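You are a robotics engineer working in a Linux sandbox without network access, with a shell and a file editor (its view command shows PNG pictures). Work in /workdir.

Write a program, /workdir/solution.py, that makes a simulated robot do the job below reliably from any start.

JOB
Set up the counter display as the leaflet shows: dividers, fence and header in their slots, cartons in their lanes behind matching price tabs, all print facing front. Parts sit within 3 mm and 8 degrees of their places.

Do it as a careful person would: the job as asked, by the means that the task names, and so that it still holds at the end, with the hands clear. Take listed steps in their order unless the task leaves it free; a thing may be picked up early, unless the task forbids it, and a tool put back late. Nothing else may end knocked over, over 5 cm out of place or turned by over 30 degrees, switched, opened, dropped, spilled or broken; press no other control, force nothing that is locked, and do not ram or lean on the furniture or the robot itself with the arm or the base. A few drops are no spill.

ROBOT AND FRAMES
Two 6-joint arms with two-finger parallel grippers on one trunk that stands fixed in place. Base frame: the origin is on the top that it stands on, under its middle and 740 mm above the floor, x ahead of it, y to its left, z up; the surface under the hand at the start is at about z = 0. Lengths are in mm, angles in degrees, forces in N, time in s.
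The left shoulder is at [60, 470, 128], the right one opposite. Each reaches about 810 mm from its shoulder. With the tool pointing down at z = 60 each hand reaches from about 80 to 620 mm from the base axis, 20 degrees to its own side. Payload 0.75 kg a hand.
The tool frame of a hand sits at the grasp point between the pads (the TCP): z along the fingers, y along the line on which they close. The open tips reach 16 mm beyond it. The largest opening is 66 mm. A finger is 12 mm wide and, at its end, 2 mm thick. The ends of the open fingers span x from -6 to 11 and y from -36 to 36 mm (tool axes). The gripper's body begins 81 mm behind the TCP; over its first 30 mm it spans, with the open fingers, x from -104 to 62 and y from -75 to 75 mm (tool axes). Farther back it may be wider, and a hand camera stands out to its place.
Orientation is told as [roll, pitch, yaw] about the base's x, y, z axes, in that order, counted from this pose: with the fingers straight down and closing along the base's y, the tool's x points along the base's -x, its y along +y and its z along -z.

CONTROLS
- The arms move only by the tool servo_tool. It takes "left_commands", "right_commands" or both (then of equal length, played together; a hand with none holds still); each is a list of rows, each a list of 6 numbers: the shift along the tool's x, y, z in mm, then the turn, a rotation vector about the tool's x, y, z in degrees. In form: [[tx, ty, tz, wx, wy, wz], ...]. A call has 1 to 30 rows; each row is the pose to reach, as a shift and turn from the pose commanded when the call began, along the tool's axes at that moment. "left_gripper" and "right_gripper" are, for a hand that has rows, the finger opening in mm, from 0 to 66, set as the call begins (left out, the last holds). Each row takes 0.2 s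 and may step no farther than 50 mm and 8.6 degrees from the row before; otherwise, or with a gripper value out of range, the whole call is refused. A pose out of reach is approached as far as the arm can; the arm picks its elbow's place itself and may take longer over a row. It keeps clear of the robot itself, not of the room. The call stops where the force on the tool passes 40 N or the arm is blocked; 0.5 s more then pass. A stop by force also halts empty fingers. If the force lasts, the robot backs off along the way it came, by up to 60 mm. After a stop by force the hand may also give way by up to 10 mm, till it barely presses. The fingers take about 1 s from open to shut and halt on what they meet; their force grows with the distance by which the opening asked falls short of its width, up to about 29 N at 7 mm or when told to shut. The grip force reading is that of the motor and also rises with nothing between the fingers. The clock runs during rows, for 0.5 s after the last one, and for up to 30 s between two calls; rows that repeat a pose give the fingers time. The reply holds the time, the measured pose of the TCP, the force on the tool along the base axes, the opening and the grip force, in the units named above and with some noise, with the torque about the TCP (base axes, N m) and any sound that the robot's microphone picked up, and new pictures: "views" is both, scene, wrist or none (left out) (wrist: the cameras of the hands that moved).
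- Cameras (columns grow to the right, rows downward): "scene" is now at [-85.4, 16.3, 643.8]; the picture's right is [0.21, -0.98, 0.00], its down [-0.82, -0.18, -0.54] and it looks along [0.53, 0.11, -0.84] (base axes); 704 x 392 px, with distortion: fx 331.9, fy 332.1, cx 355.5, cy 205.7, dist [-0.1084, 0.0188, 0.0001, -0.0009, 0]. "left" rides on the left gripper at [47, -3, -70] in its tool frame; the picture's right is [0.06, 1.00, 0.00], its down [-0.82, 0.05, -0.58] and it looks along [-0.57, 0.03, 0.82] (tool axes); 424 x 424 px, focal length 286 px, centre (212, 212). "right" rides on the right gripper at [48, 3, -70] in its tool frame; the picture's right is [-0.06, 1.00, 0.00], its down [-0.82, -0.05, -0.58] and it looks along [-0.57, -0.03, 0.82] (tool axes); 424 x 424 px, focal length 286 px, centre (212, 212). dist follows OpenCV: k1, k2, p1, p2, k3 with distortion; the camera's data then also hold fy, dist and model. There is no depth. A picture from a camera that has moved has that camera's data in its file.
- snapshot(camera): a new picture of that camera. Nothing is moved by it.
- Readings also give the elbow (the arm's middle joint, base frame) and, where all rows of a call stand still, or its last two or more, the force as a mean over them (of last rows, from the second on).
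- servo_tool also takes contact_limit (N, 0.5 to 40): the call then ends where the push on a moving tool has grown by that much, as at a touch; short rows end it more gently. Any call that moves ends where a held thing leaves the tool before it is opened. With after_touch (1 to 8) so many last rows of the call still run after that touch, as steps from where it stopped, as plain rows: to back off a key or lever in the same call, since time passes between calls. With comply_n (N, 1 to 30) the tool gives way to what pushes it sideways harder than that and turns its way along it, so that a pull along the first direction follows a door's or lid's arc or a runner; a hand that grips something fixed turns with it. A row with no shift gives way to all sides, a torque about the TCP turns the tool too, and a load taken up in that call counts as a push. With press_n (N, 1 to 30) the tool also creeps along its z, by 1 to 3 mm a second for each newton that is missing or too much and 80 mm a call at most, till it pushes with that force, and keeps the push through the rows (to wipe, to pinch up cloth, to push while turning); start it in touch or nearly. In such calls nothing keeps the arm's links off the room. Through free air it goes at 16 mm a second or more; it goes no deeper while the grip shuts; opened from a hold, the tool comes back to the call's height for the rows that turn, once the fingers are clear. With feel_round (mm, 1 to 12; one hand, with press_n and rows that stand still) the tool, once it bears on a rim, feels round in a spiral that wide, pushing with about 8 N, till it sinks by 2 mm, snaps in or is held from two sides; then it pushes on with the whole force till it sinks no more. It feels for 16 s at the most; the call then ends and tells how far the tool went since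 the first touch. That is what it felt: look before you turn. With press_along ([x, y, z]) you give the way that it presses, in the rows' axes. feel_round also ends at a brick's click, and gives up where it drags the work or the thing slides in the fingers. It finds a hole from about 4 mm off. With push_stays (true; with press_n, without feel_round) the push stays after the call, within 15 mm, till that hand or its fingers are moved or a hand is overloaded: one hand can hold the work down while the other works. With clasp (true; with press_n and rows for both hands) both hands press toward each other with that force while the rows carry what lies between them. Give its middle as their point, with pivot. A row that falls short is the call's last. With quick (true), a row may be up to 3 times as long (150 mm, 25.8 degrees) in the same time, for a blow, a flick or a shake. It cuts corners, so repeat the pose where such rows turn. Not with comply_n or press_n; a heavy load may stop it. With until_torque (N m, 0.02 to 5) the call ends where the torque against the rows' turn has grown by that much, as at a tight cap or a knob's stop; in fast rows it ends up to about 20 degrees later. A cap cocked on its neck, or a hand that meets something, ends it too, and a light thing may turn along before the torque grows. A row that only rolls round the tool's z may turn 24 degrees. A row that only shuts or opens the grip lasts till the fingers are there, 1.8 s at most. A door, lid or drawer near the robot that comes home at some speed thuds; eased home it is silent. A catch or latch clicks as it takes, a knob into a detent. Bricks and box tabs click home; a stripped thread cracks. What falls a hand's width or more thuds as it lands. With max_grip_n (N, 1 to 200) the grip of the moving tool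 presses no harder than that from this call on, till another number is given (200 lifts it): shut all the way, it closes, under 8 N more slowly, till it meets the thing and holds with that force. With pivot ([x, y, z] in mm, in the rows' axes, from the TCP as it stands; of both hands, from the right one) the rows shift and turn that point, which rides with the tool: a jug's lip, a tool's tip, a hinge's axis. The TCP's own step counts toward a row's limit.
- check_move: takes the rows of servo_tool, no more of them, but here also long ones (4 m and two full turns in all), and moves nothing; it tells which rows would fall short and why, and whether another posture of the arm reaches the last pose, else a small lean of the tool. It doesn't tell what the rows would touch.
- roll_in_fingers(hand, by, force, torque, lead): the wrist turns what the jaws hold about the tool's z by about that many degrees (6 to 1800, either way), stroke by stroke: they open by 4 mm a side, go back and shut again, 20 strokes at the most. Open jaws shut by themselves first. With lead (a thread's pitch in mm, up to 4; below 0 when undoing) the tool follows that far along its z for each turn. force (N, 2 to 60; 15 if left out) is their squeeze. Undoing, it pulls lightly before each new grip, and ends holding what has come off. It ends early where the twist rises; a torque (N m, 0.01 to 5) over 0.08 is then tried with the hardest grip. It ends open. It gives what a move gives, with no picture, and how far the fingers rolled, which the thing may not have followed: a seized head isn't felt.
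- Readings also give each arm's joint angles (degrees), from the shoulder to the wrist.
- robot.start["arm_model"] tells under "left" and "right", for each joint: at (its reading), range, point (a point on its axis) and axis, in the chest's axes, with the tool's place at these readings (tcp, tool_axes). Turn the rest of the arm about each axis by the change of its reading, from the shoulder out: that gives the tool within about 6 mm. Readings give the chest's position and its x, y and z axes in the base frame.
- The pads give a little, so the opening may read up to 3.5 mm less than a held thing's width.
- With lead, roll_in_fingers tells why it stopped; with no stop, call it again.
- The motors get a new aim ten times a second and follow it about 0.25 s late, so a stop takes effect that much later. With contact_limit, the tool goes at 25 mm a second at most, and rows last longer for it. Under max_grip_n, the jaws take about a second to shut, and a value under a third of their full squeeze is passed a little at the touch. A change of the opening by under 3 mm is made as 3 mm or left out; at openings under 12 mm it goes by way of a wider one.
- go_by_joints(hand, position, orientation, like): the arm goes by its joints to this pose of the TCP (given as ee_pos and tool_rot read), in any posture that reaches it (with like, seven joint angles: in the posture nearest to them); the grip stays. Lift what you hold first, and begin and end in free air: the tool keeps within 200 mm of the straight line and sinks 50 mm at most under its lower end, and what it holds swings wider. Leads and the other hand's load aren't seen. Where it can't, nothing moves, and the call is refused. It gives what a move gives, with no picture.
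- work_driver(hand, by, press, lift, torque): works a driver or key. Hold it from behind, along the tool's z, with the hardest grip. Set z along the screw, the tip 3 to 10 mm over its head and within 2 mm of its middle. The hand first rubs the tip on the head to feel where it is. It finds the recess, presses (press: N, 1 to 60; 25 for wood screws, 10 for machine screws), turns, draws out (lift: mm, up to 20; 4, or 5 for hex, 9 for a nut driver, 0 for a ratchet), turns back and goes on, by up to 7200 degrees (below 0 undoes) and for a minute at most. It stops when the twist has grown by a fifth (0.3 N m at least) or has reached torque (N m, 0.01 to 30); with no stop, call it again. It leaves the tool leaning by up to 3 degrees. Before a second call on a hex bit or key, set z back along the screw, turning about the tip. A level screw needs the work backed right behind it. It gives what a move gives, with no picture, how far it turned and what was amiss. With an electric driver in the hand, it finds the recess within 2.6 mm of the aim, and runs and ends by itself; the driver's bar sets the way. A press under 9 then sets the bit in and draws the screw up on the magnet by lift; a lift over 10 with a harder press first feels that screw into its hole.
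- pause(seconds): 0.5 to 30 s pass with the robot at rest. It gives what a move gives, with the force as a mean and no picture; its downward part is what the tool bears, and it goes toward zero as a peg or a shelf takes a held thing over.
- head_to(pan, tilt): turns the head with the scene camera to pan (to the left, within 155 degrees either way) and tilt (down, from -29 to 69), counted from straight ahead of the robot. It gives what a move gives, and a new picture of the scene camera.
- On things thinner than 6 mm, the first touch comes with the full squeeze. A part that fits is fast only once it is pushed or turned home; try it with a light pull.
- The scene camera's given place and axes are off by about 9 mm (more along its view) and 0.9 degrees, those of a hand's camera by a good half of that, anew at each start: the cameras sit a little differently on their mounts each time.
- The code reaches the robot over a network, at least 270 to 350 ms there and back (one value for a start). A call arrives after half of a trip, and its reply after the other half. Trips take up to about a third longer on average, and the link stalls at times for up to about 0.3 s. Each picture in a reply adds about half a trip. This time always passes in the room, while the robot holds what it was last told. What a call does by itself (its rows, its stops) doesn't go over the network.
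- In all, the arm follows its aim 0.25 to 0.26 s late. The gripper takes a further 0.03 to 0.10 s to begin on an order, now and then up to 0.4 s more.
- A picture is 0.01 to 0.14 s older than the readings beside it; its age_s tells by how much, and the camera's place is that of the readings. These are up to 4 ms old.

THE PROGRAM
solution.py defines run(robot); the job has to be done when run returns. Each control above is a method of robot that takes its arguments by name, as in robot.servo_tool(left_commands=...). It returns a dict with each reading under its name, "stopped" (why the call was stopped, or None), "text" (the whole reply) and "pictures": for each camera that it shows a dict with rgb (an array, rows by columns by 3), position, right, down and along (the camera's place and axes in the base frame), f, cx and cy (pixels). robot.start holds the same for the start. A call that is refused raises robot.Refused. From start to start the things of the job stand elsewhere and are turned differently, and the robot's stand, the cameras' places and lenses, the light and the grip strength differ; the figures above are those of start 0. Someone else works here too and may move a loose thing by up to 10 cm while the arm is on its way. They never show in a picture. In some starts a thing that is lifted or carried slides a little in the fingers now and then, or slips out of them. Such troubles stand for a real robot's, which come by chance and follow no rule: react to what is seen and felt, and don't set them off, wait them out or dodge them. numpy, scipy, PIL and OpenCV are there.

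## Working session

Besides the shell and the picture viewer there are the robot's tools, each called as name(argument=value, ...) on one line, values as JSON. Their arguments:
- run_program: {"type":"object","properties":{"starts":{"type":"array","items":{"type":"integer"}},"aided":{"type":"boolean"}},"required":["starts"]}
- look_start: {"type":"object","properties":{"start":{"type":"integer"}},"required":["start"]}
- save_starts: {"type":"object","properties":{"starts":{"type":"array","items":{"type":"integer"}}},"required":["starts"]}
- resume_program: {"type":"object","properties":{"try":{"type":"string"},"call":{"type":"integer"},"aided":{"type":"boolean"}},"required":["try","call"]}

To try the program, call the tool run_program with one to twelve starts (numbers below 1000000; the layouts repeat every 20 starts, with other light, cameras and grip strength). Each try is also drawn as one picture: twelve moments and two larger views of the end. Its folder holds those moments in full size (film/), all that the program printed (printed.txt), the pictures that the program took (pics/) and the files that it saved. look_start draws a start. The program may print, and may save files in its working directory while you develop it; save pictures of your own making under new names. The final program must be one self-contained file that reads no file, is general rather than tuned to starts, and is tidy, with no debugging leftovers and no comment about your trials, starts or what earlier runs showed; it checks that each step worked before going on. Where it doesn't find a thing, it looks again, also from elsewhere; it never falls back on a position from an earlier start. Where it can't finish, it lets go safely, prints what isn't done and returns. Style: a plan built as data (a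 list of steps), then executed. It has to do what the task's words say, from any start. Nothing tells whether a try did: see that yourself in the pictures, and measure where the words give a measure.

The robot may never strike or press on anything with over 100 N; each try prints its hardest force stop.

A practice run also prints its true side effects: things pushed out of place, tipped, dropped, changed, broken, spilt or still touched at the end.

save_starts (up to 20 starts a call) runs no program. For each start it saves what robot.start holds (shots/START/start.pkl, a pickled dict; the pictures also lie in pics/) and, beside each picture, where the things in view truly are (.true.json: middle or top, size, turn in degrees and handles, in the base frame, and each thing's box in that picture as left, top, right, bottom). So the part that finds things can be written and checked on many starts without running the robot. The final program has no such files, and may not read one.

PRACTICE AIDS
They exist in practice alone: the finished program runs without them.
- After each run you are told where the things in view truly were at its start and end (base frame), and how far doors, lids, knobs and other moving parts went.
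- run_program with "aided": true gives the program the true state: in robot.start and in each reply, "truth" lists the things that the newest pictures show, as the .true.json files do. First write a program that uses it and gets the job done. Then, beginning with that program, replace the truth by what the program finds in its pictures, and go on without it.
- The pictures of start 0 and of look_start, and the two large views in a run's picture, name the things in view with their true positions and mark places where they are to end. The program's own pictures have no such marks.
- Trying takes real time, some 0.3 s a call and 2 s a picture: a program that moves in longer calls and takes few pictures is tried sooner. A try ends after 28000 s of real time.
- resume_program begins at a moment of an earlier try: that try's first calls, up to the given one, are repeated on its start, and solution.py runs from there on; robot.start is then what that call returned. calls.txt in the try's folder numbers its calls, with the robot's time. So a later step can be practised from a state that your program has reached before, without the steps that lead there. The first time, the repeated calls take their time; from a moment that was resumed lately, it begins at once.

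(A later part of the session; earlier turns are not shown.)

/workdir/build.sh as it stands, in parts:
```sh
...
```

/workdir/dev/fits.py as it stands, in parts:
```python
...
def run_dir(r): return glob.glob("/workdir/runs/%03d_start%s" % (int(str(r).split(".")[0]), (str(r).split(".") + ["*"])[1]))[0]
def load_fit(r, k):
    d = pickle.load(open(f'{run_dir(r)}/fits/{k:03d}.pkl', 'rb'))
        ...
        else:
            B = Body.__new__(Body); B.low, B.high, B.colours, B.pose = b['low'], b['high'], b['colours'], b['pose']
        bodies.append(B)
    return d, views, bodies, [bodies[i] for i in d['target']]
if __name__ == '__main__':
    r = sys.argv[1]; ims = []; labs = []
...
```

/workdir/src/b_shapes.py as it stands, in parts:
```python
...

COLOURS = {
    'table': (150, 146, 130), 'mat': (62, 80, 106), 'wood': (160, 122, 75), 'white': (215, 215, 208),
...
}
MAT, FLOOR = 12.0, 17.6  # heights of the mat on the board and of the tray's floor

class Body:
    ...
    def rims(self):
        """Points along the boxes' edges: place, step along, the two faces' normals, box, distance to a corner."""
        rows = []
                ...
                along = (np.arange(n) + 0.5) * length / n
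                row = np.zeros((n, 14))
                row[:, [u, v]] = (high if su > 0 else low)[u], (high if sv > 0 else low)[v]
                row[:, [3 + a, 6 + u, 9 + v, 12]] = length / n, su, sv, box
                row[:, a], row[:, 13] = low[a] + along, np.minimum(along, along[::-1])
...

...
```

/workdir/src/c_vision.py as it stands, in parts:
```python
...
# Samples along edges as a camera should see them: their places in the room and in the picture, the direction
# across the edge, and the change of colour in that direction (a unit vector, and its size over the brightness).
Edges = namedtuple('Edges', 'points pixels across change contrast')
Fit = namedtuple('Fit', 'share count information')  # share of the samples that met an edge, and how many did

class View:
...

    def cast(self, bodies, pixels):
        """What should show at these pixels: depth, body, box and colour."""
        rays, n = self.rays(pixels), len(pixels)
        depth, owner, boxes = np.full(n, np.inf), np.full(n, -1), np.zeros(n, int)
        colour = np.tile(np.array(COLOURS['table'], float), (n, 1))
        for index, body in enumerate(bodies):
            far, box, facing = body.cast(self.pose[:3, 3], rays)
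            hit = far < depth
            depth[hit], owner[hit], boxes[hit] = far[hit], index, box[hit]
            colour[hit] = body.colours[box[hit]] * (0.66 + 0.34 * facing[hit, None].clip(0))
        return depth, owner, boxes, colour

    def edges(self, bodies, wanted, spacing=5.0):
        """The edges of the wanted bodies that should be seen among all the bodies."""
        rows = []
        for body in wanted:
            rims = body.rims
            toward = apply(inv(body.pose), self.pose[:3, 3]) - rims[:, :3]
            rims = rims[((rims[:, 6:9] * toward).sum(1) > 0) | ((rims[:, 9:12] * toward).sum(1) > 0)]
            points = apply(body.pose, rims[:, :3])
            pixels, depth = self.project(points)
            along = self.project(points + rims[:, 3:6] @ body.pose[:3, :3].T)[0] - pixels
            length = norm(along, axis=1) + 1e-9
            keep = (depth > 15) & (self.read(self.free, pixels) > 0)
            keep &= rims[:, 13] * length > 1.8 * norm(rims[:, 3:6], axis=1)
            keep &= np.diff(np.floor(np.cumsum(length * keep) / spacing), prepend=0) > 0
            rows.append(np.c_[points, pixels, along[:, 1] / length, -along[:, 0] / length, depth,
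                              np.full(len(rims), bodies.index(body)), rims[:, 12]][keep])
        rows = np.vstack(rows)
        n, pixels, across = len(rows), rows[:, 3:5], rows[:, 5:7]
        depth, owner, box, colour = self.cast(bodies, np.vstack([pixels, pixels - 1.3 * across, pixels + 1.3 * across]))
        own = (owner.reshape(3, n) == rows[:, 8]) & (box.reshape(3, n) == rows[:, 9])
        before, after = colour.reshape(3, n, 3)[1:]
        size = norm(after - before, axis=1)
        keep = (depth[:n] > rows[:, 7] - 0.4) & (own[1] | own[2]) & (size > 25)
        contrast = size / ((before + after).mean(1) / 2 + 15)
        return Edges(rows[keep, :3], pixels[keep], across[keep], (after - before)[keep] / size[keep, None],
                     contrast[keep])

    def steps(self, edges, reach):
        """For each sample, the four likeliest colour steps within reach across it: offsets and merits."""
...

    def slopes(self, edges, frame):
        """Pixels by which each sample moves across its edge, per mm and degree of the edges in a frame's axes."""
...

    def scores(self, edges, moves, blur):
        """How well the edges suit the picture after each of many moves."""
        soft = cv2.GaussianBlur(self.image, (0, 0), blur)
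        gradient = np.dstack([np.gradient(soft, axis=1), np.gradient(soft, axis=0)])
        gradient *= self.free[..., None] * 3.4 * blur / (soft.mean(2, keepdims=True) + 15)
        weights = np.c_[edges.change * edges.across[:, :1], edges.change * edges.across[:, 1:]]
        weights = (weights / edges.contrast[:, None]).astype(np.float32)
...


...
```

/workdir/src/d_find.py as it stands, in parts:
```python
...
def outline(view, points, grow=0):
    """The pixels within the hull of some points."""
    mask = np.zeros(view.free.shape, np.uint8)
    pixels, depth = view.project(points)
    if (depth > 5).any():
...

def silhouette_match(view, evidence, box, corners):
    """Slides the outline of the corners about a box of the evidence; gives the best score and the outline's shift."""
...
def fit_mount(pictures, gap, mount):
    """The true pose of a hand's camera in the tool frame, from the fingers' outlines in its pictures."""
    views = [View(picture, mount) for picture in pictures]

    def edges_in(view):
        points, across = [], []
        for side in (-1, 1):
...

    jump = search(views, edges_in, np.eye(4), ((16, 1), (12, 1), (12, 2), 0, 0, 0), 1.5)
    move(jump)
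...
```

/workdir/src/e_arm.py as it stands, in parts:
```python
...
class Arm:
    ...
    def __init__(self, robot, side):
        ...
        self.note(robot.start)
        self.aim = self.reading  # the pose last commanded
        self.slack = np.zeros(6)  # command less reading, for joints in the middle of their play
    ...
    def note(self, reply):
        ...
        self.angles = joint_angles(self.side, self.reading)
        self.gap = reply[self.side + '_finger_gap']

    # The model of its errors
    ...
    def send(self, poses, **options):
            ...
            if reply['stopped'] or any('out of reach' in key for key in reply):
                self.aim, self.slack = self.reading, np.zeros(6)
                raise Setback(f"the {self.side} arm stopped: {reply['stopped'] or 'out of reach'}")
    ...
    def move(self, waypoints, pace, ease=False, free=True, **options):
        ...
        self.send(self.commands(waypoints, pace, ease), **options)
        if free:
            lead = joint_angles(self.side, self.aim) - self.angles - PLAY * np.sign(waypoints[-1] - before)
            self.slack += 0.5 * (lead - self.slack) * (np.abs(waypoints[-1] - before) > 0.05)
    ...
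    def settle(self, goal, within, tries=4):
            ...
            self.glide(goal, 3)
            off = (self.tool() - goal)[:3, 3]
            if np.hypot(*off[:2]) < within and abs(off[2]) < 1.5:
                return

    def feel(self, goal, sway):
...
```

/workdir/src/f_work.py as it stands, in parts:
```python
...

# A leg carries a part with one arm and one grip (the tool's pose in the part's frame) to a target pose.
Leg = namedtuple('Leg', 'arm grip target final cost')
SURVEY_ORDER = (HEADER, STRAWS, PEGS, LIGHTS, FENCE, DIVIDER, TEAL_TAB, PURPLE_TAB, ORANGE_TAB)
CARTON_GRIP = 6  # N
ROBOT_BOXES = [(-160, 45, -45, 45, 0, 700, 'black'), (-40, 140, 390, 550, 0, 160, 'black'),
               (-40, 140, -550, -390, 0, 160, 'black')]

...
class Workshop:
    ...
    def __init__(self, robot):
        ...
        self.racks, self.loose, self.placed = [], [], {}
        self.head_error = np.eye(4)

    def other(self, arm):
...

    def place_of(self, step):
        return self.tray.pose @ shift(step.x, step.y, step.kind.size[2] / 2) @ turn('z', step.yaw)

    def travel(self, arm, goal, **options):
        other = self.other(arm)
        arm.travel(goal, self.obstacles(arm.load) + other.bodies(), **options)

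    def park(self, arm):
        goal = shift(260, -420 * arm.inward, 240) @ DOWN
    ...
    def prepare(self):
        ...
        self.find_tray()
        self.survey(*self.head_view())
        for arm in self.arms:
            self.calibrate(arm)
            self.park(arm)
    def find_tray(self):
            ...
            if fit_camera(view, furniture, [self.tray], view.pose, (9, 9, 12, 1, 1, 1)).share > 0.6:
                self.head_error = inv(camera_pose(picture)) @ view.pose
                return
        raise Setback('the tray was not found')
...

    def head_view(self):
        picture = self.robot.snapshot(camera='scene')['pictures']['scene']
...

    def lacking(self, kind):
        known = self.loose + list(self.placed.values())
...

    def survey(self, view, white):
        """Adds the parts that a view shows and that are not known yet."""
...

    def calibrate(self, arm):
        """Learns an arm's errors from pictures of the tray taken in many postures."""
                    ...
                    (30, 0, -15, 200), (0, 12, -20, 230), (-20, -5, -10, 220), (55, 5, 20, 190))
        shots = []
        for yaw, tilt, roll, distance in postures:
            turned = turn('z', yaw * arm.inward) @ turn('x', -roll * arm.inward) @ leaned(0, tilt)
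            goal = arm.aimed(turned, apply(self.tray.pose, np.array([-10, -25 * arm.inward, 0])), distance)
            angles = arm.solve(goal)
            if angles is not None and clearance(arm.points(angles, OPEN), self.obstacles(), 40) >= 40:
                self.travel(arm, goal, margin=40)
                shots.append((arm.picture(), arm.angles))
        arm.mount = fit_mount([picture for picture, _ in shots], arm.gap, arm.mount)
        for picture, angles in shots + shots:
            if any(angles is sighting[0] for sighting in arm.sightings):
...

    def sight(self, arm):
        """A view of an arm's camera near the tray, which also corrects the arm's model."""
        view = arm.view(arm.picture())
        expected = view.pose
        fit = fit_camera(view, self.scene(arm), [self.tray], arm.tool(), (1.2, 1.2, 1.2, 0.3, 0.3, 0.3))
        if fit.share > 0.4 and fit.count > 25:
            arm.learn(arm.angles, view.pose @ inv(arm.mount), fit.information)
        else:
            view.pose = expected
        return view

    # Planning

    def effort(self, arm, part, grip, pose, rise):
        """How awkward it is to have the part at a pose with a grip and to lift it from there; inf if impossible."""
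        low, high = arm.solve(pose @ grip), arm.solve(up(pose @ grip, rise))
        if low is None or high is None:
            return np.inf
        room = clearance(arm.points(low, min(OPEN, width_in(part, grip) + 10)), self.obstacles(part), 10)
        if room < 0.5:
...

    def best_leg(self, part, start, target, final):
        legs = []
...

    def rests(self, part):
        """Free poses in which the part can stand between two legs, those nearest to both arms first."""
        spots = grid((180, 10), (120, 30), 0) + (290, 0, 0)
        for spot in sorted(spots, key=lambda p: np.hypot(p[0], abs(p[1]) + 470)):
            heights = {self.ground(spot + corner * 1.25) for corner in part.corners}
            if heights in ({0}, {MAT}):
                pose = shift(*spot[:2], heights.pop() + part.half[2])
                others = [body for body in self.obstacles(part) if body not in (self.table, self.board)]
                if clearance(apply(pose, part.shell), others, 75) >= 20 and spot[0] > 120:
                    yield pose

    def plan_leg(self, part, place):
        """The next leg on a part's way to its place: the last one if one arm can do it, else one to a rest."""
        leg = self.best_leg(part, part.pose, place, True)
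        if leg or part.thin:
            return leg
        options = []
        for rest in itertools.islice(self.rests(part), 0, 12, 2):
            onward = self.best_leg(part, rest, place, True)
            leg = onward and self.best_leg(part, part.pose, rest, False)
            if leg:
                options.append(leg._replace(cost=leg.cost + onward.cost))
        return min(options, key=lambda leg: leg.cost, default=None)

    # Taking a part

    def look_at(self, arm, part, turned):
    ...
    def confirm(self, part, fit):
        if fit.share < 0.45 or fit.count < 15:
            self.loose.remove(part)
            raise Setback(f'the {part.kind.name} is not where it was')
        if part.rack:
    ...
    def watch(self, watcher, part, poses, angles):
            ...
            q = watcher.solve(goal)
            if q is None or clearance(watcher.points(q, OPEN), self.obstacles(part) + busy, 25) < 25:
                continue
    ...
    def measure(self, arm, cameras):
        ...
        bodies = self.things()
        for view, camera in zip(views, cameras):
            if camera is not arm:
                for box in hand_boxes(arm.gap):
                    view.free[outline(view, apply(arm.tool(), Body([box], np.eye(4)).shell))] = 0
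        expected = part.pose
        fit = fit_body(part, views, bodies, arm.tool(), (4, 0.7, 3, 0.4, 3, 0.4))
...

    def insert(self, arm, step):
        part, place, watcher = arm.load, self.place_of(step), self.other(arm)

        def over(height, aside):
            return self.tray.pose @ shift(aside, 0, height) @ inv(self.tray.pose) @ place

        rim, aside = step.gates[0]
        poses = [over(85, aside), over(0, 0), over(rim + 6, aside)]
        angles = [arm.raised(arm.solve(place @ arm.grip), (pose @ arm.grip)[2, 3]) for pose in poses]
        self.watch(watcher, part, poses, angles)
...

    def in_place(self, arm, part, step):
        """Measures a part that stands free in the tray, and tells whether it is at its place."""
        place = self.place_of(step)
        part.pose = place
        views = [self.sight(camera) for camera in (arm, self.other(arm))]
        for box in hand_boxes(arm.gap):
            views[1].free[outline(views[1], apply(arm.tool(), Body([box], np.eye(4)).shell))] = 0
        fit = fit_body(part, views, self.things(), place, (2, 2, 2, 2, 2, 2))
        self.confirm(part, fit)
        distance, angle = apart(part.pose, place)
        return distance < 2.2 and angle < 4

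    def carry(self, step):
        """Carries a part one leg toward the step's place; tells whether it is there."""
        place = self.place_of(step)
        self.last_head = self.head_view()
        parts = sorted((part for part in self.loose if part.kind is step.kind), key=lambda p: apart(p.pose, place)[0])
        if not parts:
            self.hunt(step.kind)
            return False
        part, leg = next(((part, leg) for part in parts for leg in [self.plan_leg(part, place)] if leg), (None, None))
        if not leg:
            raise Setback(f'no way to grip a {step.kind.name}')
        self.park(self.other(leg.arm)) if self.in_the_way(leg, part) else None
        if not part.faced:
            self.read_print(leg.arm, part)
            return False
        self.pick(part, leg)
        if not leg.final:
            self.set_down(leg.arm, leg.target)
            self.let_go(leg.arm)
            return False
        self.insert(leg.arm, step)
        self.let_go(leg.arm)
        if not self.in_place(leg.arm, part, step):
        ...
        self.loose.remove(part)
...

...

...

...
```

```bash
cd /workdir && python - <<'E'
s=open('src/b_shapes.py').read()
a=s.index('COLOURS = {'); b=s.index('MAT, FLOOR')
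s=s[:a]+"""COLOURS = {  # of faces that look up, where white is 200
    'table': (148, 141, 133), 'mat': (62, 72, 91), 'wood': (170, 138, 98), 'white': (200, 200, 200),
    'grey': (95, 98, 104), 'black': (48, 48, 48), 'red': (195, 72, 68), 'yellow': (235, 195, 52),
    'green': (55, 115, 78), 'orange': (228, 130, 70), 'purple': (122, 92, 163), 'teal': (60, 138, 143),
}
"""+s[b:]
open('src/b_shapes.py','w').write(s)
s=open('src/c_vision.py').read()
a=s.index('    def cast(self, bodies, pixels):'); b=s.index('    def slopes(self')
s=s[:a]+'''    def cast(self, bodies, pixels):
        """What should show at these pixels: depth, body, box, colour, and how far the face looks up."""
        rays, n = self.rays(pixels), len(pixels)
        depth, owner, boxes, facing = np.full(n, np.inf), np.full(n, -1), np.zeros(n, int), np.ones(n)
        colour = np.tile(np.array(COLOURS['table'], float), (n, 1))
        for index, body in enumerate(bodies):
            far, box, normal = body.cast(self.pose[:3, 3], rays)
            hit = far < depth
            depth[hit], owner[hit], boxes[hit], facing[hit] = far[hit], index, box[hit], normal[hit].clip(0)
            colour[hit] = body.colours[box[hit]]
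        return depth, owner, boxes, colour, facing

    def edges(self, bodies, wanted, spacing=5.0):
        """The edges of the wanted bodies that should be seen among all the bodies."""
        rows = []
        for body in wanted:
            rims = body.rims
            toward = apply(inv(body.pose), self.pose[:3, 3]) - rims[:, :3]
            rims = rims[((rims[:, 6:9] * toward).sum(1) > 0) | ((rims[:, 9:12] * toward).sum(1) > 0)]
            points = apply(body.pose, rims[:, :3])
            pixels, depth = self.project(points)
            along = self.project(points + rims[:, 3:6] @ body.pose[:3, :3].T)[0] - pixels
            length = norm(along, axis=1) + 1e-9
            keep = (depth > 15) & (self.read(self.free, pixels) > 0)
            keep &= rims[:, 13] * length > 1.2 * norm(rims[:, 3:6], axis=1)
            dense = np.where(rims[:, 14] < 0.3 * rims[:, 14].max(initial=0), 2, 1)  # short edges count double
            keep &= np.diff(np.floor(np.cumsum(length * keep * dense) / spacing), prepend=0) > 0
            rows.append(np.c_[points, pixels, along[:, 1] / length, -along[:, 0] / length, depth,
                              np.full(len(rims), bodies.index(body)), rims[:, 12]][keep])
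        rows = np.vstack(rows)
        n, pixels, across = len(rows), rows[:, 3:5], rows[:, 5:7]
        seen = self.cast(bodies, np.vstack([pixels, pixels - 1.3 * across, pixels + 1.3 * across]))
        depth, owner, box, colour, facing = (values.reshape(3, n, *values.shape[1:]) for values in seen)
        own = (owner == rows[:, 8]) & (box == rows[:, 9])
        shade = np.where(colour[..., 2] > 180, 0.75, 0.56)  # of a side face against a top face
        before, after = np.log(colour * (shade + (1 - shade) * facing)[..., None] + DARK)[1:]
        size = norm(after - before, axis=1)
        # Between faces of one colour, only the rim of a top face can be relied on.
        sure = (colour[1] != colour[2]).any(1) | np.where(facing[1] > facing[2], own[1], own[2])
        keep = (depth[0] > rows[:, 7] - 0.4) & (own[1] | own[2]) & sure & (size > 0.3)
        return Edges(rows[keep, :3], pixels[keep], across[keep], (after - before)[keep] / size[keep, None], size[keep])

    def steps(self, edges, reach):
        """For each sample, the four likeliest colour steps within reach across it: offsets and merits."""
        if not len(edges.points):
            return np.zeros((0, 4)), np.zeros((0, 4))
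        offsets = np.arange(-reach - 2, reach + 2.1, 0.5)
        line = edges.pixels[:, None] + offsets[:, None] * edges.across[:, None]
        along = edges.across[:, None, ::-1] * [1.2, -1.2]
        profile = sum(cv2.remap(self.image, (line + k * along).astype(np.float32), None, cv2.INTER_CUBIC,
                                borderMode=cv2.BORDER_REPLICATE) for k in (-1, 0, 1)).clip(0) / 3
        rise = ((profile[:, 2:] - profile[:, :-2]) * edges.change[:, None]).sum(2)
        a, b, c = rise[:, 1:-3], rise[:, 2:-2], rise[:, 3:-1]
        peak = (b > a) & (b >= c) & (b > 2.5) & (self.read(self.free, line[:, 3:-3]) > 0)
        where = offsets[3:-3] + 0.25 * (a - c) / np.minimum(a - 2 * b + c, -1e-6)
        jump = np.log((profile[:, 6:] + DARK) / (profile[:, :-6] + DARK))
        size = (jump * edges.change[:, None]).sum(2)
        likeness = size / (norm(jump, axis=2) + 1e-6)
        merit = peak * (1.8 * size / edges.contrast[:, None]).clip(0, 1) * likeness.clip(0, 1) ** 2
        best = np.argsort(-merit, axis=1)[:, :4]
        return np.take_along_axis(where * peak, best, 1), np.take_along_axis(merit, best, 1)

'''+s[b:]
s=s.replace("""        soft = cv2.GaussianBlur(self.image, (0, 0), blur)
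        gradient = np.dstack([np.gradient(soft, axis=1), np.gradient(soft, axis=0)])
        gradient *= self.free[..., None] * 3.4 * blur / (soft.mean(2, keepdims=True) + 15)
""","""        soft = cv2.GaussianBlur(np.log(self.image + DARK), (0, 0), blur)
        gradient = np.dstack([np.gradient(soft, axis=1), np.gradient(soft, axis=0)]) * self.free[..., None] * 3.4 * blur
""")
s=s.replace("""# across the edge, and the change of colour in that direction (a unit vector, and its size over the brightness).""","""# across the edge, and the change of the colour's logarithm in that direction (a unit vector, and its size).""")
s=s.replace("""Fit = namedtuple(""","""DARK = 14  # added to a brightness before its logarithm is taken
Fit = namedtuple(""")
open('src/c_vision.py','w').write(s)
s=open('src/b_shapes.py').read()
s=s.replace("box, distance to a corner.","box, way to a corner, length.").replace("np.zeros((n, 14))","np.zeros((n, 15))").replace("row[:, [3 + a, 6 + u, 9 + v, 12]] = length / n, su, sv, box","row[:, [3 + a, 6 + u, 9 + v, 12, 14]] = length / n, su, sv, box, length")
open('src/b_shapes.py','w').write(s)
s=open('src/d_find.py').read()
s=s.replace("""    views = [View(picture, mount) for picture in pictures]
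""","""    views = [View(picture, mount) for picture in pictures]
    brightest = np.max([picture['rgb'] for picture in pictures], 0)  # only the fingers are dark in all of them
    steady = View({**pictures[0], 'rgb': brightest.clip(0.4 * np.percentile(brightest, 90))}, mount)
""").replace("jump = search(views, edges_in, np.eye(4), ((16, 1), (12, 1), (12, 2), 0, 0, 0), 1.5)","jump = search([steady], edges_in, np.eye(4), ((18, 1), (15, 1), (18, 1.5), 0, 0, 0), 1.5)")
open('src/d_find.py','w').write(s)
E
cd dev; python - <<'E'
s=open('fits.py').read()
s=s.replace("""            B = Body.__new__(Body); B.low, B.high, B.colours, B.pose = b['low'], b['high'], b['colours'], b['pose']""","""            B = Body.__new__(Body); B.low, B.high, B.colours, B.pose = b['low'], b['high'], np.array([OLD.get(tuple(c), c) for c in b['colours']], float), b['pose']""")
s=s.replace("def load_fit(","""OLD = {(150,146,130):'table',(62,80,106):'mat',(160,122,75):'wood',(215,215,208):'white',(86,90,92):'grey',(48,48,46):'black'}
OLD = {k: COLOURS[v] for k, v in OLD.items()}
def tags(r): return [(int(m[0]), m[1], m[2]) for m in __import__('re').findall(r'#(\\d+) (?:cam|body) (\\w+) (.*)', open(run_dir(r) + '/trace.txt').read())]
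def pics(r, side, n=99):
    out = []
    for f in sorted(glob.glob(run_dir(r) + f'/pics/*_{side}.json'))[1:n + 1]:
        p = json.load(open(f)); p['rgb'] = cv2.imread(f[:-4] + 'png')[..., ::-1]; out.append(p)
    return out
def load_fit(""")
open('fits.py','w').write(s)
E
cat > t6.py <<'E'
from fits import *
for r in ('8.23','9.24','9.32','9.33','10.40','10.41','10.44','10.49','10.52'):
    st=pickle.load(open(run_dir(r)+'/state.pkl','rb')); out=[]
    for a,n in zip(st['arms'],(4,7)):
        d=shot(0)[0]; R=type('R',(),dict(start=d)); told=Arm(R,a[0]).mount
        out+=[six(a[3])[:3].round(1), six(fit_mount(pics(r,a[0],n),66,told))[:3].round(1)]
    print(r,*out)
E
python t6.py; cat > t7.py <<'E'
from fits import *
for r in ('8.23','9.24','9.32','10.40','10.44','10.49','10.52'):
    prev=None
    for k,tag,txt in tags(r):
        if tag in('measure','in_place','look_at'):
            d,views,bodies,tg=load_fit(r,k); frame,sigma,ranges=d['args']
            if tag=='measure' and (ranges or len(views)<2) or tag=='look_at' and 'fence' not in txt: continue
            old=six(inv(frame)@tg[0].pose@inv(d['before'])@frame); tg[0].pose=d['before']
            if tag=='measure': sigma=(4,.7,3,.4,3,.4)
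            f=fit_body(tg[0],views,bodies,frame,sigma,ranges); print(r,k,tag,txt.split()[1],old.round(1),'new %.2f %d'%f[:2],six(inv(frame)@tg[0].pose@inv(d['before'])@frame).round(1))
E
python t7.py | sed 's/  */ /g; s/\[ /[/g'
```

```text
8.23 [ 44.8   1.6 -70.9] [ 44.8   1.5 -70.9] [ 46.6   2.8 -72.1] [ 46.5   2.8 -72.2]
9.24 [ 41.3   1.8 -61.1] [ 41.4   1.7 -61.2] [ 49.9   2.2 -74.8] [ 50.    2.2 -74.9]
9.32 [ 43.6  -3.1 -69.1] [ 43.6  -3.3 -69. ] [ 45.    6.8 -77.6] [ 45.    6.7 -77.6]
9.33 [ 42.7   3.2 -69.8] [ 42.7   3.2 -70. ] [ 47.5   6.3 -67.2] [ 47.5   6.3 -67.3]
10.40 [ 42.2  -0.5 -66.6] [ 42.2  -0.5 -66.8] [ 45.8   8.6 -64.8] [ 45.9   8.6 -65. ]
10.41 [ 46.4   0.5 -75.4] [ 46.3   0.4 -75.4] [ 58.2   7.5 -57.3] [ 55.4   7.9 -79.8]
10.44 [ 51.5  -4.  -74.4] [ 51.5  -4.1 -74.2] [ 47.5   7.3 -68. ] [ 47.5   7.1 -67.9]
10.49 [ 46.6  -7.6 -69.3] [ 46.8  -7.6 -69.4] [ 49.3  -1.9 -70.7] [ 49.5  -2.  -70.8]
10.52 [ 49.4  -3.7 -73.8] [ 49.5  -3.8 -73.9] [ 48.3   2.  -77.5] [ 48.4   2.  -77.6]
8.23 35 measure 0.85 [-1.3 0.1 1. 0.1 0.3 0.2] new 0.94 153 [-1.4 0.1 1.2 0. 0.7 0.1]
8.23 40 in_place 0.95 [0.4 0.1 0. -0.2 0.4 -0. ] new 0.94 145 [0.4 0.1 0. -0.2 0.3 -0.1]
8.23 45 measure 0.60 [1.3 -0.1 1.3 0.6 -0. -0.2] new 0.91 150 [1.2 0.3 0.9 0.1 0.2 0.4]
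8.23 50 in_place 0.98 [0.1 0.2 0.2 -0.3 0.2 0.2] new 1.00 121 [0.3 0.3 0.2 -0.3 -0. 0.1]
9.24 34 measure 0.84 [0.3 0. -1.4 0. 0.2 -0.1] new 0.93 151 [0.4 -0. -1.6 -0. 0.1 -0.1]
9.24 39 in_place 0.83 [-0.8 0.7 -0.1 -0.2 1.3 0.3] new 0.84 169 [0. 0.7 0.2 -0.3 -0.2 0.2]
9.24 44 measure 0.70 [-0.2 0.2 -1.5 -0.4 0.2 0.1] new 0.97 206 [-0.2 0.1 -1.4 -0.2 0.3 0. ]
9.24 49 in_place 1.00 [-0.3 0.2 0.1 -0.2 0.4 0.2] new 0.92 198 [-0.2 0.2 0.1 -0.2 0.1 0.2]
9.24 54 measure 0.90 [0.7 -0.2 0.1 1.4 0.2 -0.1] new 0.89 135 [0.9 -0. -0.3 -0.1 -0.1 -0.1]
9.24 59 in_place 0.94 [-0.7 0.6 -1.1 -0.3 -3.4 0.1] new 0.93 87 [-1. 0.8 -0.5 0.5 0.8 -0.9]
9.24 64 measure 0.77 [-0.2 -0.2 -0.7 2.7 0.2 0.1] new 0.91 117 [2.2 0. -1.2 -0. 0.1 -0.1]
9.24 70 in_place 0.90 [-0.4 1.4 -0.3 0.4 1.3 0. ] new 0.92 136 [0.6 1.5 0.1 0.1 0.3 -0.7]
9.32 35 measure 0.47 [0.7 -0.1 0.3 0.4 -0.7 0.1] new 0.74 112 [0.8 -0.1 0.3 0.2 -0.7 0.2]
9.32 41 in_place 0.70 [0.8 0.8 0.6 0.2 0.2 -0.5] new 0.86 166 [0.8 0.8 0.7 0.1 0.3 -0.4]
9.32 46 measure 0.42 [0.1 -0.7 2.2 2.7 -0.5 -0.2] new 0.64 82 [1.2 -0.1 1.3 0.1 -0.6 0.1]
9.32 53 measure 0.51 [-4.7 -0.5 -0.4 3. 0.6 -0. ] new 0.60 75 [0.3 -0.1 -0.6 -0. 0.7 0.1]
9.32 58 measure 0.46 [0.2 0.1 -0.6 -0.8 -0. 0.3] new 0.57 79 [0.1 -0. -0.9 -0.3 -0.4 0.1]
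10.40 36 measure 0.62 [0.8 -0.4 -1.4 -0.4 -0.5 -0. ] new 0.84 171 [0.7 -0.4 -1.7 -0.4 -0.6 -0.1]
10.40 41 in_place 0.68 [0.8 0.1 0.2 -0.1 2.9 -0.1] new 0.94 240 [0.8 0. 0.3 -0.2 2.9 -0.1]
10.40 47 measure 0.65 [-1.3 -0.5 -1.7 -0.6 -0. -0. ] new 0.77 187 [-1.3 -0.5 -1.7 -0.7 0. -0.1]
10.40 52 in_place 0.71 [-0. 0.1 0.4 -0.7 2.1 -0.2] new 1.00 191 [0.4 0.3 1. -0.3 0.4 -0.1]
10.40 58 measure 0.56 [0. -0.2 0.1 0.1 -0.2 -0.4] new 0.76 105 [0. -0.2 0. 0. -0.2 -0.4]
10.40 64 measure 0.60 [-0.5 0. -0.7 0.2 -0. -0.1] new 0.78 108 [-0.6 0. -0.8 0.1 -0. -0.1]
10.40 71 in_place 0.75 [-0.3 0.8 0.1 -0.1 0.3 0.1] new 0.96 177 [-0.3 0.8 0.1 -0.1 0.2 0.1]
10.40 77 measure 0.56 [0.8 -0.4 -0.5 -0.5 0.4 -0.1] new 0.67 88 [0.6 -0.3 -1.2 -0. 0.3 -0.3]
10.40 83 in_place 0.71 [1.4 1.1 0.5 0.7 1.9 -0.7] new 0.91 148 [1.3 1. 0.5 0.6 2.2 -0.7]
10.40 85 look_at 0.21 [-1.7 0.8 -0. -0. -0. -0.1] new 0.50 96 [-0.1 0.3 -0. 0. -0.1 0. ]
10.44 35 measure 0.62 [-0.1 -0.4 -1.8 -0.6 -0.1 -0.1] new 0.78 165 [-0.1 -0.4 -2.1 -0.5 -0.1 0. ]
10.44 40 in_place 0.74 [0.4 0.1 0.3 -0.1 0.8 -0.1] new 0.97 233 [0.4 -0. 0.3 -0.2 0.8 -0.1]
10.44 46 measure 0.49 [1.7 -0. -1.6 0. -0.2 0. ] new 0.77 119 [1.7 -0.1 -1.6 0.2 -0.2 -0. ]
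10.44 52 in_place 0.50 [1.2 0.4 0.1 -1.1 -1.4 0.3] new 0.79 132 [0.6 0.3 0.8 -0.7 0.5 0.3]
10.44 58 measure 0.55 [-0.6 -0.1 -1. 0.2 -0.5 -0.1] new 0.71 105 [-0.6 -0.1 -1.1 0.2 -0.5 -0.1]
10.44 64 in_place 0.80 [1.1 0.8 1. 0.4 0.5 -0.6] new 0.95 163 [0.1 0.6 0.2 -0.1 0.4 0.2]
10.44 70 measure 0.58 [1.5 -0.3 -0.8 -0.2 -0.2 0.1] new 0.73 97 [1.4 -0.2 -1.2 0.1 -0.3 -0. ]
10.44 76 in_place 0.85 [0.9 0.6 -0.2 0.2 1.8 -0.1] new 0.93 131 [0.7 0.3 -0.1 0. 2.2 0.1]
10.44 78 look_at 0.27 [-1.8 -3.5 0. 0. -0. 0.3] new 0.56 106 [-1.1 0.1 0. -0. -0.1 0.5]
10.49 36 measure 0.79 [1. -0.2 -1.4 0. -0.3 -0. ] new 0.97 147 [0.9 -0.2 -1.5 -0. -0.2 -0.1]
10.49 41 measure 0.87 [-0.7 -0.2 -0.4 0. 0.3 -0.1] new 0.98 182 [-0.8 -0.2 -0.4 0. 0.3 -0. ]
10.49 46 in_place 0.98 [0.1 0.1 0.1 -0.1 0.5 0. ] new 1.00 139 [-0. 0. 0.2 -0.2 0.8 0. ]
10.49 52 measure 0.68 [0. -0.1 -2.4 0. 0.9 -0. ] new 0.87 91 [0.2 -0.1 -2.4 0. 0.9 -0. ]
10.49 58 measure 0.71 [0.7 -0.3 0.1 0. 0.6 -0.1] new 0.86 83 [0.7 -0.3 0.3 -0. 0.8 -0.1]
10.49 64 in_place 0.90 [-0. -0.3 -0.2 -0.3 0.4 0.2] new 0.91 86 [0. -0.1 -0. -0.4 0.3 0.2]
10.49 70 measure 0.80 [1.5 -0.1 -0.1 0.2 0.3 -0.4] new 0.85 132 [1.4 -0.1 -0.1 0.2 0.3 -0.4]
10.49 76 in_place 0.92 [0.1 0.2 -0.1 0.2 5. -0.2] new 0.99 172 [0.7 0.2 0.1 0.1 3.2 -0.2]
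10.49 82 measure 0.85 [-0.3 -0.1 1. 0.1 0.6 -0. ] new 0.92 152 [0.8 -0.2 0.9 0.1 0.3 -0.1]
10.49 87 in_place 0.92 [-0.5 0.6 -0.1 0. 0.7 0.2] new 0.99 104 [-0.5 0.4 -0.1 -0.1 0.8 0.2]
10.49 93 measure 0.92 [-0.4 -0.1 -0.1 -0.1 0.1 -0.1] new 0.88 130 [-0.6 -0.2 -0.4 0.1 -0.1 -0.3]
10.49 98 in_place 0.98 [-0.2 0.5 -0.3 0.2 0.2 0.2] new 0.99 144 [-0.3 0.6 -0.3 0.2 0.2 0.2]
10.49 100 look_at 0.06 [-0.2 8.8 0. -0. -0.1 -0.4] new 0.79 155 [-0.3 -1.4 0. -0.1 -0.7 -0.2]
10.52 36 measure 0.84 [1.7 -0. 0.8 0.1 -0.4 0. ] new 0.90 153 [1.8 0. 0.9 -0. -0.4 0.1]
10.52 41 in_place 0.98 [0.1 0.3 0.2 -0.2 0.5 0.2] new 1.00 128 [0.4 0.4 0.2 -0.2 0.2 -0. ]
10.52 47 measure 0.66 [-3. 0.1 0. 0.1 -0.6 0.2] new 0.68 58 [0.2 -0. -0.9 0. -0.7 0.1]
10.52 53 measure 0.83 [-1.3 0.6 -0.2 -0.3 0.7 -0.4] new 0.94 65 [1.3 0.8 -1.5 0. 1. -0.2]
10.52 59 measure 0.73 [-0.1 0.5 -0.6 -0.1 0.5 -0.1] new 0.85 50 [2.3 0.6 -2. 0.1 0.7 -0. ]
10.52 65 in_place 0.57 [1.1 1.9 1.4 0.1 -2.7 -1.2] new 0.73 115 [1.3 2.1 1.4 0. -3.9 -1.5]
10.52 73 measure 0.60 [-2. -0.1 -1. 0. 1.3 0.2] new 0.72 89 [-2. -0. -1.1 0. 1.3 0.2]
10.52 79 measure 0.66 [-3.6 0.3 0.4 -0.1 -0.1 -0.2] new 0.85 99 [2.7 0.3 -0.9 -0. -0.1 -0.3]
```

```bash
cd /workdir && python - <<'E'
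s=open('src/f_work.py').read()
def cut(s,a,b,new): i=s.index(a); j=s.index(b,i); return s[:i]+new+s[j:]
s=s.replace("""# A leg carries a part with one arm and one grip (the tool's pose in the part's frame) to a target pose.
Leg = namedtuple('Leg', 'arm grip target final cost')""","""# A leg carries a part with one arm and one grip (the tool's pose in the part's frame) to a stop: a step of the plan,
# or the pose in which the part waits for its next leg.
Leg = namedtuple('Leg', 'arm grip stop cost')""")
s=s.replace("        self.head_error = np.eye(4)\n","        self.head_pose, self.head_white = None, None\n")
s=cut(s,"    def place_of(self, step):","    def travel(",'''    def pose_of(self, stop):
        if not isinstance(stop, Step):
            return stop
        return self.tray.pose @ shift(stop.x, stop.y, stop.kind.size[2] / 2) @ turn('z', stop.yaw)

    def move_tray(self, change):
        """Takes note that the tray has slid, with all that stands in it."""
        x, y, _, _, _, yaw = six(inv(self.tray.pose) @ change @ self.tray.pose)
        change = self.tray.pose @ shift(x, y, 0) @ turn('z', yaw) @ inv(self.tray.pose)
        for body in [self.tray, *self.placed.values()]:
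            body.pose = motion(six(change @ body.pose))

''')
s=cut(s,"    def travel(","    def park(",'''    def travel(self, arm, goal, **options):
        arm.travel(goal, self.obstacles(arm.load) + self.other(arm).bodies(), **options)

''')
s=s.replace("        self.survey(*self.head_view())\n        for arm in self.arms:\n            self.calibrate","        self.look_around()\n        for arm in self.arms:\n            self.calibrate")
s=s.replace("                self.head_error = inv(camera_pose(picture)) @ view.pose\n","                self.head_pose, self.head_white = view.pose, self.white_in(view)\n")
s=cut(s,"    def head_view(self):","    def lacking(",'''    def look_around(self):
        """Brings what is known up to date with a picture of the head camera."""
        view = View(self.robot.snapshot(camera='scene')['pictures']['scene'], self.head_pose)
        for arm in self.arms:
            hide(view, arm.bodies(), 6)
        self.survey(view, self.head_white)

''')
s=cut(s,"    def survey(self","    def calibrate(",'''    def forget(self, part):
        self.loose.remove(part)
        if part.rack:
            self.racks.remove(part.rack)

    def survey(self, view, white):
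        """Forgets the loose parts that a view shows to be gone, and adds those that it shows and aren't known."""
        masks = colour_masks(view, white)
        for part in list(self.loose):
            if part.kind is not DIVIDER and absence(view, masks, self.things(), part) > 0.35:
                self.forget(part)
        mat = np.array([(x, y, MAT - FLOOR) for x in BOARD[:2] for y in BOARD[2:]]) * (0.98, 0.98, 1)
        masks['white'] &= outline(view, apply(self.board.pose, mat))
        masks['white'] &= ~outline(view, apply(self.tray.pose, self.tray.shell), 2)
        for kind in SURVEY_ORDER:
            if self.lacking(kind) <= 0 or (max(kind.size) < 50 and view.pose is self.head_pose):
                continue
            known = self.loose + list(self.placed.values())
            for _, part in find_parts(view, masks, kind, known, self.ground, [np.eye(4)])[:self.lacking(kind)]:
                if kind is DIVIDER and part.pose[1, 0] < 0:
                    part.pose = part.pose @ turn('z', 180)
                self.loose.append(part)
                fit_body(part, [view], self.things(), part.pose, (5, 5, 0.01, 0.01, 0.01, 6))
                if part.thin:
                    part.rack = Body(rack_boxes(part), part.pose)
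                    self.racks.append(part.rack)

''')
s=cut(s,"        shots = []\n","        arm.mount = fit_mount",'''        shots = []
        for yaw, tilt, roll, distance in postures:
            turned = turn('z', yaw * arm.inward) @ turn('x', -roll * arm.inward) @ leaned(0, tilt)
            for aside in (25, 60, 95):
                goal = arm.aimed(turned, apply(self.tray.pose, np.array([-10, -aside * arm.inward, 0])), distance)
                if self.has_room(arm, goal, 35):
                    self.travel(arm, goal, margin=35)
                    shots.append((arm.picture(), arm.angles))
                    break
''')
s=s.replace("    def park(self, arm):",'''    def has_room(self, arm, goal, margin, more=()):
        """Whether the open hand reaches a pose and keeps clear of everything there."""
        angles = arm.solve(goal)
        return angles is not None and clearance(arm.points(angles, OPEN), [*self.obstacles(), *more], margin) >= margin

    def park(self, arm):''')
s=cut(s,"    def sight(self","    # Planning",'''    def sight(self, arm):
        """A view of an arm's camera near the tray; it corrects the arm's model or, at rest, the tray's pose."""
        view = arm.view(arm.picture())
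        hide(view, self.other(arm).bodies(), 2)
        expected = view.pose
        fit = fit_camera(view, self.things(), [self.tray], arm.tool(), (1.2, 1.2, 1.2, 0.3, 0.3, 0.3))
        if fit.share < 0.5 or fit.count < 25:
            view.pose = expected
        elif np.abs(arm.angles - arm.sightings[-1][0]).max() < 0.1:
            view.pose = expected
            tray = Body(tray_boxes(), self.tray.pose)
            bodies = [tray if body is self.tray else body for body in self.things()]
            fit_body(tray, [view], bodies, tray.pose, (1, 1, 0.01, 0.01, 0.01, 0.5))
            self.move_tray(tray.pose @ inv(self.tray.pose))
        else:
            arm.learn(arm.angles, view.pose @ inv(arm.mount), fit.information)
        return view

''')
s=cut(s,"    def best_leg(","    def rests(",'''    def best_leg(self, part, start, stop):
        legs = []
        for arm, grip in itertools.product(self.arms, grips(part)):
            cost = 0.3 * np.degrees(np.arccos(np.clip(-grip[2, 2], -1, 1)))
            cost += self.effort(arm, part, grip, self.pose_of(stop), 60)
            if cost < np.inf:
                legs.append(Leg(arm, grip, stop, cost + self.effort(arm, part, grip, start, 50)))
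        return min((leg for leg in legs if leg.cost < np.inf), key=lambda leg: leg.cost, default=None)

''')
s=cut(s,"    def rests(","    # Taking a part",'''    def rests(self, part):
        """Where a part can wait between two legs: the free slots that fit it, or spots near to both arms."""
        if part.thin:
            return [step for step in PLAN if step.kind.size == part.kind.size and step not in self.placed]
        others = [body for body in self.obstacles(part) if body not in (self.table, self.board)]
        rests = []
        for spot in sorted(grid((180, 10), (120, 30), 0) + (290, 0, 0), key=lambda p: np.hypot(p[0], abs(p[1]) + 470)):
            heights = {self.ground(spot + corner * 1.25) for corner in part.corners}
            if heights in ({0}, {MAT}) and spot[0] > 120 and len(rests) < 12:
                pose = shift(*spot[:2], heights.pop() + part.half[2])
                if clearance(apply(pose, part.shell), others, 20) >= 20:
                    rests.append(pose)
        return rests[::2]

    def plan_leg(self, part, step):
        """The next leg on a part's way to its place: the last one if one arm can well do it, else one to a rest."""
        direct = self.best_leg(part, part.pose, step)
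        options = [direct] if direct else []
        for rest in self.rests(part) if not direct or direct.cost > RELAY else []:
            onward = rest is not step and self.best_leg(part, self.pose_of(rest), step)
            leg = onward and self.best_leg(part, part.pose, rest)
            if leg and apart(self.pose_of(rest), part.pose)[0] > 10:
                options.append(leg._replace(cost=leg.cost + onward.cost + RELAY))
        return min(options, key=lambda leg: leg.cost, default=None)

''')
s=s.replace("CARTON_GRIP = 6  # N\n","CARTON_GRIP = 6  # N\nRELAY = 30  # the cost of a further leg\n")
s=s.replace("""            angles = arm.solve(goal)
            if angles is not None and clearance(arm.points(angles, OPEN), self.obstacles(), 20) >= 20:
                break""","""            if self.has_room(arm, goal, 20):
                break""")
s=s.replace("""        if fit.share < 0.45 or fit.count < 15:
            self.loose.remove(part)
""","""        if fit.share < 0.4 or fit.count < 15:
            self.forget(part)
""")
s=s.replace("""            if camera is not arm:
                for box in hand_boxes(arm.gap):
                    view.free[outline(view, apply(arm.tool(), Body([box], np.eye(4)).shell))] = 0
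""","").replace("        for view, camera in zip(views, cameras):\n","")
s=s.replace("""        for box in hand_boxes(arm.gap):
            views[1].free[outline(views[1], apply(arm.tool(), Body([box], np.eye(4)).shell))] = 0
""","")
s=cut(s,"    def insert(","        rim, aside = step.gates[0]",'''    def insert(self, arm, step):
        part, watcher = arm.load, self.other(arm)

        def over(height, aside):
            return self.tray.pose @ shift(aside, 0, height) @ inv(self.tray.pose) @ self.pose_of(step)

''')
s=s.replace("arm.raised(arm.solve(place @ arm.grip),","arm.raised(arm.solve(over(0, 0) @ arm.grip),")
s=cut(s,"    def in_place(","    def in_the_way(",'''    def in_place(self, arm, part, step):
        """Measures a part that stands free in the tray, and tells whether it is at its place."""
        views = [self.sight(camera) for camera in (self.other(arm), arm)]
        part.pose = place = self.pose_of(step)
        fit = fit_body(part, views, self.things(), place, (2, 2, 2, 2, 2, 2))
        self.confirm(part, fit)
        distance, angle = apart(part.pose, place)
        return distance < (3.5 if part.thin else 2.2) and angle < 6

    def carry(self, step):
        """Carries a part one leg toward the step's place; tells whether it is there."""
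        self.look_around()
        place = self.pose_of(step)
        parts = sorted((part for part in self.loose if part.kind is step.kind), key=lambda p: apart(p.pose, place)[0])
        if not parts:
            self.hunt(step.kind)
            return False
        part, leg = next(((part, leg) for part in parts for leg in [self.plan_leg(part, step)] if leg), (None, None))
        if not leg:
            raise Setback(f'no way to grip a {step.kind.name}')
        if self.in_the_way(leg, part):
            self.park(self.other(leg.arm))
        if not part.faced:
            self.read_print(leg.arm, part)
            return False
        self.pick(part, leg)
        if not isinstance(leg.stop, Step):
            self.set_down(leg.arm, leg.stop)
            self.let_go(leg.arm)
            return False
        self.insert(leg.arm, leg.stop)
        self.let_go(leg.arm)
        if not self.in_place(leg.arm, part, leg.stop):
            raise Setback(f'the {step.kind.name} is off its place')
        if leg.stop is step:
            self.loose.remove(part)
            self.placed[step] = part
        return leg.stop is step

''')
s=s.replace("[part.pose] + [leg.target] * (not leg.final))","[part.pose] + [leg.stop] * (not isinstance(leg.stop, Step)))")
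s=cut(s,"        self.survey(*self.head_view())\n        for arm, x, y","        raise Setback(f'no {kind",'''        self.look_around()
        for arm, x, y in [(arm, x, y) for arm in self.arms for x, y in ((-50, 260), (90, 260), (-150, 80))]:
            if any(part.kind is kind for part in self.loose):
                return
            goal = arm.aimed(leaned(0, -10), apply(self.tray.pose, np.array([x, -y * arm.inward, 0])), 300)
            if self.has_room(arm, goal, 20):
                self.park(self.other(arm))
                self.travel(arm, goal, **{arm.side + '_gripper': OPEN})
                self.survey(arm.view(arm.picture()), arm.white)
''')
s=s.replace("self.obstacles(part) + busy, 25) < 25:","self.obstacles(part) + busy, 25) < 25 or goal[2, 3] < 100:")
open('src/f_work.py','w').write(s)

s=open('src/d_find.py').read()
s=s.replace("def silhouette_match(",'''def hide(view, bodies, grow):
    """Takes what lies behind some bodies out of a view's free pixels."""
    for body in bodies:
        for low, high in zip(body.low, body.high):
            corners = low + np.indices((3, 3, 3)).reshape(3, -1).T / 2 * (high - low)
            view.free[outline(view, apply(body.pose, corners), grow)] = 0


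def absence(view, masks, bodies, part):
    """The share of a part's pixels that show the bare mat or table instead."""
    inside = cv2.erode(outline(view, apply(part.pose, part.corners)).astype(np.uint8), np.ones((5, 5), np.uint8))
    pixels = np.argwhere(inside)[:, ::-1].astype(float)
    pixels = pixels[::1 + len(pixels) // 400]
    pixels = pixels[view.read(view.free, pixels) > 0]
    if len(pixels) < 25:
        return 0
    pixels = pixels[view.cast(bodies, pixels)[1] == bodies.index(part)]
    own = ndimage.binary_fill_holes(ndimage.binary_closing(masks[part.kind.colour], iterations=2))
    return view.read(~own & ~np.any([masks[name] for name in (*HUES, 'black')], 0), pixels).sum() / max(len(pixels), 25)


def silhouette_match(''')
s=s.replace("""    mask = np.zeros(view.free.shape, np.uint8)
    pixels, depth""","""    mask = np.zeros(view.free.shape, np.uint8)
    pixels, depth""")
open('src/d_find.py','w').write(s)

s=open('src/e_arm.py').read()
s=s.replace("self.aim, self.slack = self.reading, np.zeros(6)","self.aim = self.reading")
s=s.replace("        self.gap = reply[self.side + '_finger_gap']\n","        self.gap, self.force = reply[self.side + '_finger_gap'], np.array(reply[self.side + '_ft_force'])\n")
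s=s.replace("""            off = (self.tool() - goal)[:3, 3]
""","""            off = (self.tool() - goal)[:3, 3]
            if off[2] > 3 and self.force[2] > 10:
                raise Setback(f'the {self.side} hand met something on its way down')
""")
s=s.replace("""        if free:
            lead""","""        if free and norm(self.force) < 10:
            lead""")
open('src/e_arm.py','w').write(s)

s=open('src/z_dev.py').read()
s=s.replace("lambda s, r, part, place: _say('LEG', part.kind.name, r and (r.arm.side, 'final' if r.final else r.target[:3, 3]","lambda s, r, part, step: _say('LEG', part.kind.name, r and (r.arm.side, 'final' if r.stop is step else s.pose_of(r.stop)[:3, 3]")
s=s.replace("def _setback(s, *a): _si(s, *a); _say('SETBACK', *a)","""def _plain(o, seen):
    if isinstance(o, (Body, Arm, Workshop)):
        if id(o) not in seen:
            seen[id(o)] = d = {'_class': type(o).__name__}
            d.update({k: _plain(v, seen) for k, v in o.__dict__.items() if k not in ('robot', 'rims', 'shell')})
        return seen[id(o)]
    if isinstance(o, Step): return ('Step', PLAN.index(o))
    if isinstance(o, Kind): return ('Kind', o.name)
    if isinstance(o, (list, tuple)): return (list if isinstance(o, list) else tuple)(_plain(x, seen) for x in o)
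    if isinstance(o, dict): return {_plain(k, seen): _plain(v, seen) for k, v in o.items()}
    return o
def _save(name): _pk.dump(_plain(_S['shop'], {}), open(name, 'wb'))
def _setback(s, *a): _si(s, *a); _say('SETBACK', *a); _save('shop%d.pkl' % _S['n'])
_wrap(Workshop, 'forget', lambda s, r, part: _say('FORGET', part.kind.name, part.pose[:3, 3], _sys._getframe(2).f_code.co_name))
_ps = print_side
def print_side(*a):
    r = _ps(*a); _say('  print side', r); return r
_wrap(Workshop, 'look_around', lambda s, r: _save('shop%d.pkl' % _S['n']))""")
s=s.replace("_say('  #%d body' % k, who, body.kind.name,","_say('  #%d body' % k, who, body.kind.name if isinstance(body, Part) else 'tray',").replace("six(inv(_S['shop'].tray.pose) @ body.pose)); return f","six(inv(_S['shop'].tray.pose) @ body.pose) if isinstance(body, Part) else six(body.pose)); return f")
s=s.replace("if extra: _say","extra.pop('stops so far', 0)\n            if extra: _say")
open('src/z_dev.py','w').write(s)
E
cat >> dev/fits.py <<'E'
def load_shop(r, n):
    seen = {}
    def build(o):
        if isinstance(o, dict) and '_class' in o:
            if id(o) not in seen:
                cls = globals()[o['_class']]; seen[id(o)] = x = cls.__new__(cls)
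                x.__dict__.update({k: build(v) for k, v in o.items() if k != '_class'})
            return seen[id(o)]
        if isinstance(o, tuple) and len(o) == 2 and isinstance(o[0], str) and o[0] == 'Step': return PLAN[o[1]]
        if isinstance(o, tuple) and len(o) == 2 and isinstance(o[0], str) and o[0] == 'Kind': return [k for k in SURVEY_ORDER if k.name == o[1]][0]
        if isinstance(o, (list, tuple)): return type(o)(build(x) for x in o)
        if isinstance(o, dict): return {build(k): build(v) for k, v in o.items()}
        return o
    w = build(pickle.load(open(f'{run_dir(r)}/shop{n}.pkl', 'rb'))); w.robot = type('R', (), dict(start=shot(0)[0]))
    return w
E
python - <<'E'
s=open('/workdir/dev/fits.py').read()
i=s.index("if __name__"); j=s.index("def load_shop")
open('/workdir/dev/fits.py','w').write(s[:i]+s[j:])
E
cat > dev/tr <<'E'
#!/bin/bash
# tr RUN.START  -> compact trace
r=${1%.*}; s=${1#*.}
grep -v 'calibrat\|  gap ' /workdir/runs/$(printf %03d $r)_start$s/trace.txt | sed 's/  */ /g; s/\[ /[/g; s/ \]/]/g; s/\(\.[0-9]\)[0-9]\([] ]\)/\1\2/g' | cut -c1-${2:-150}
E
chmod +x dev/tr; ./build.sh ""; python -m pyflakes solution.py 2>/dev/null | head
```

```text
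1418 solution.py
```

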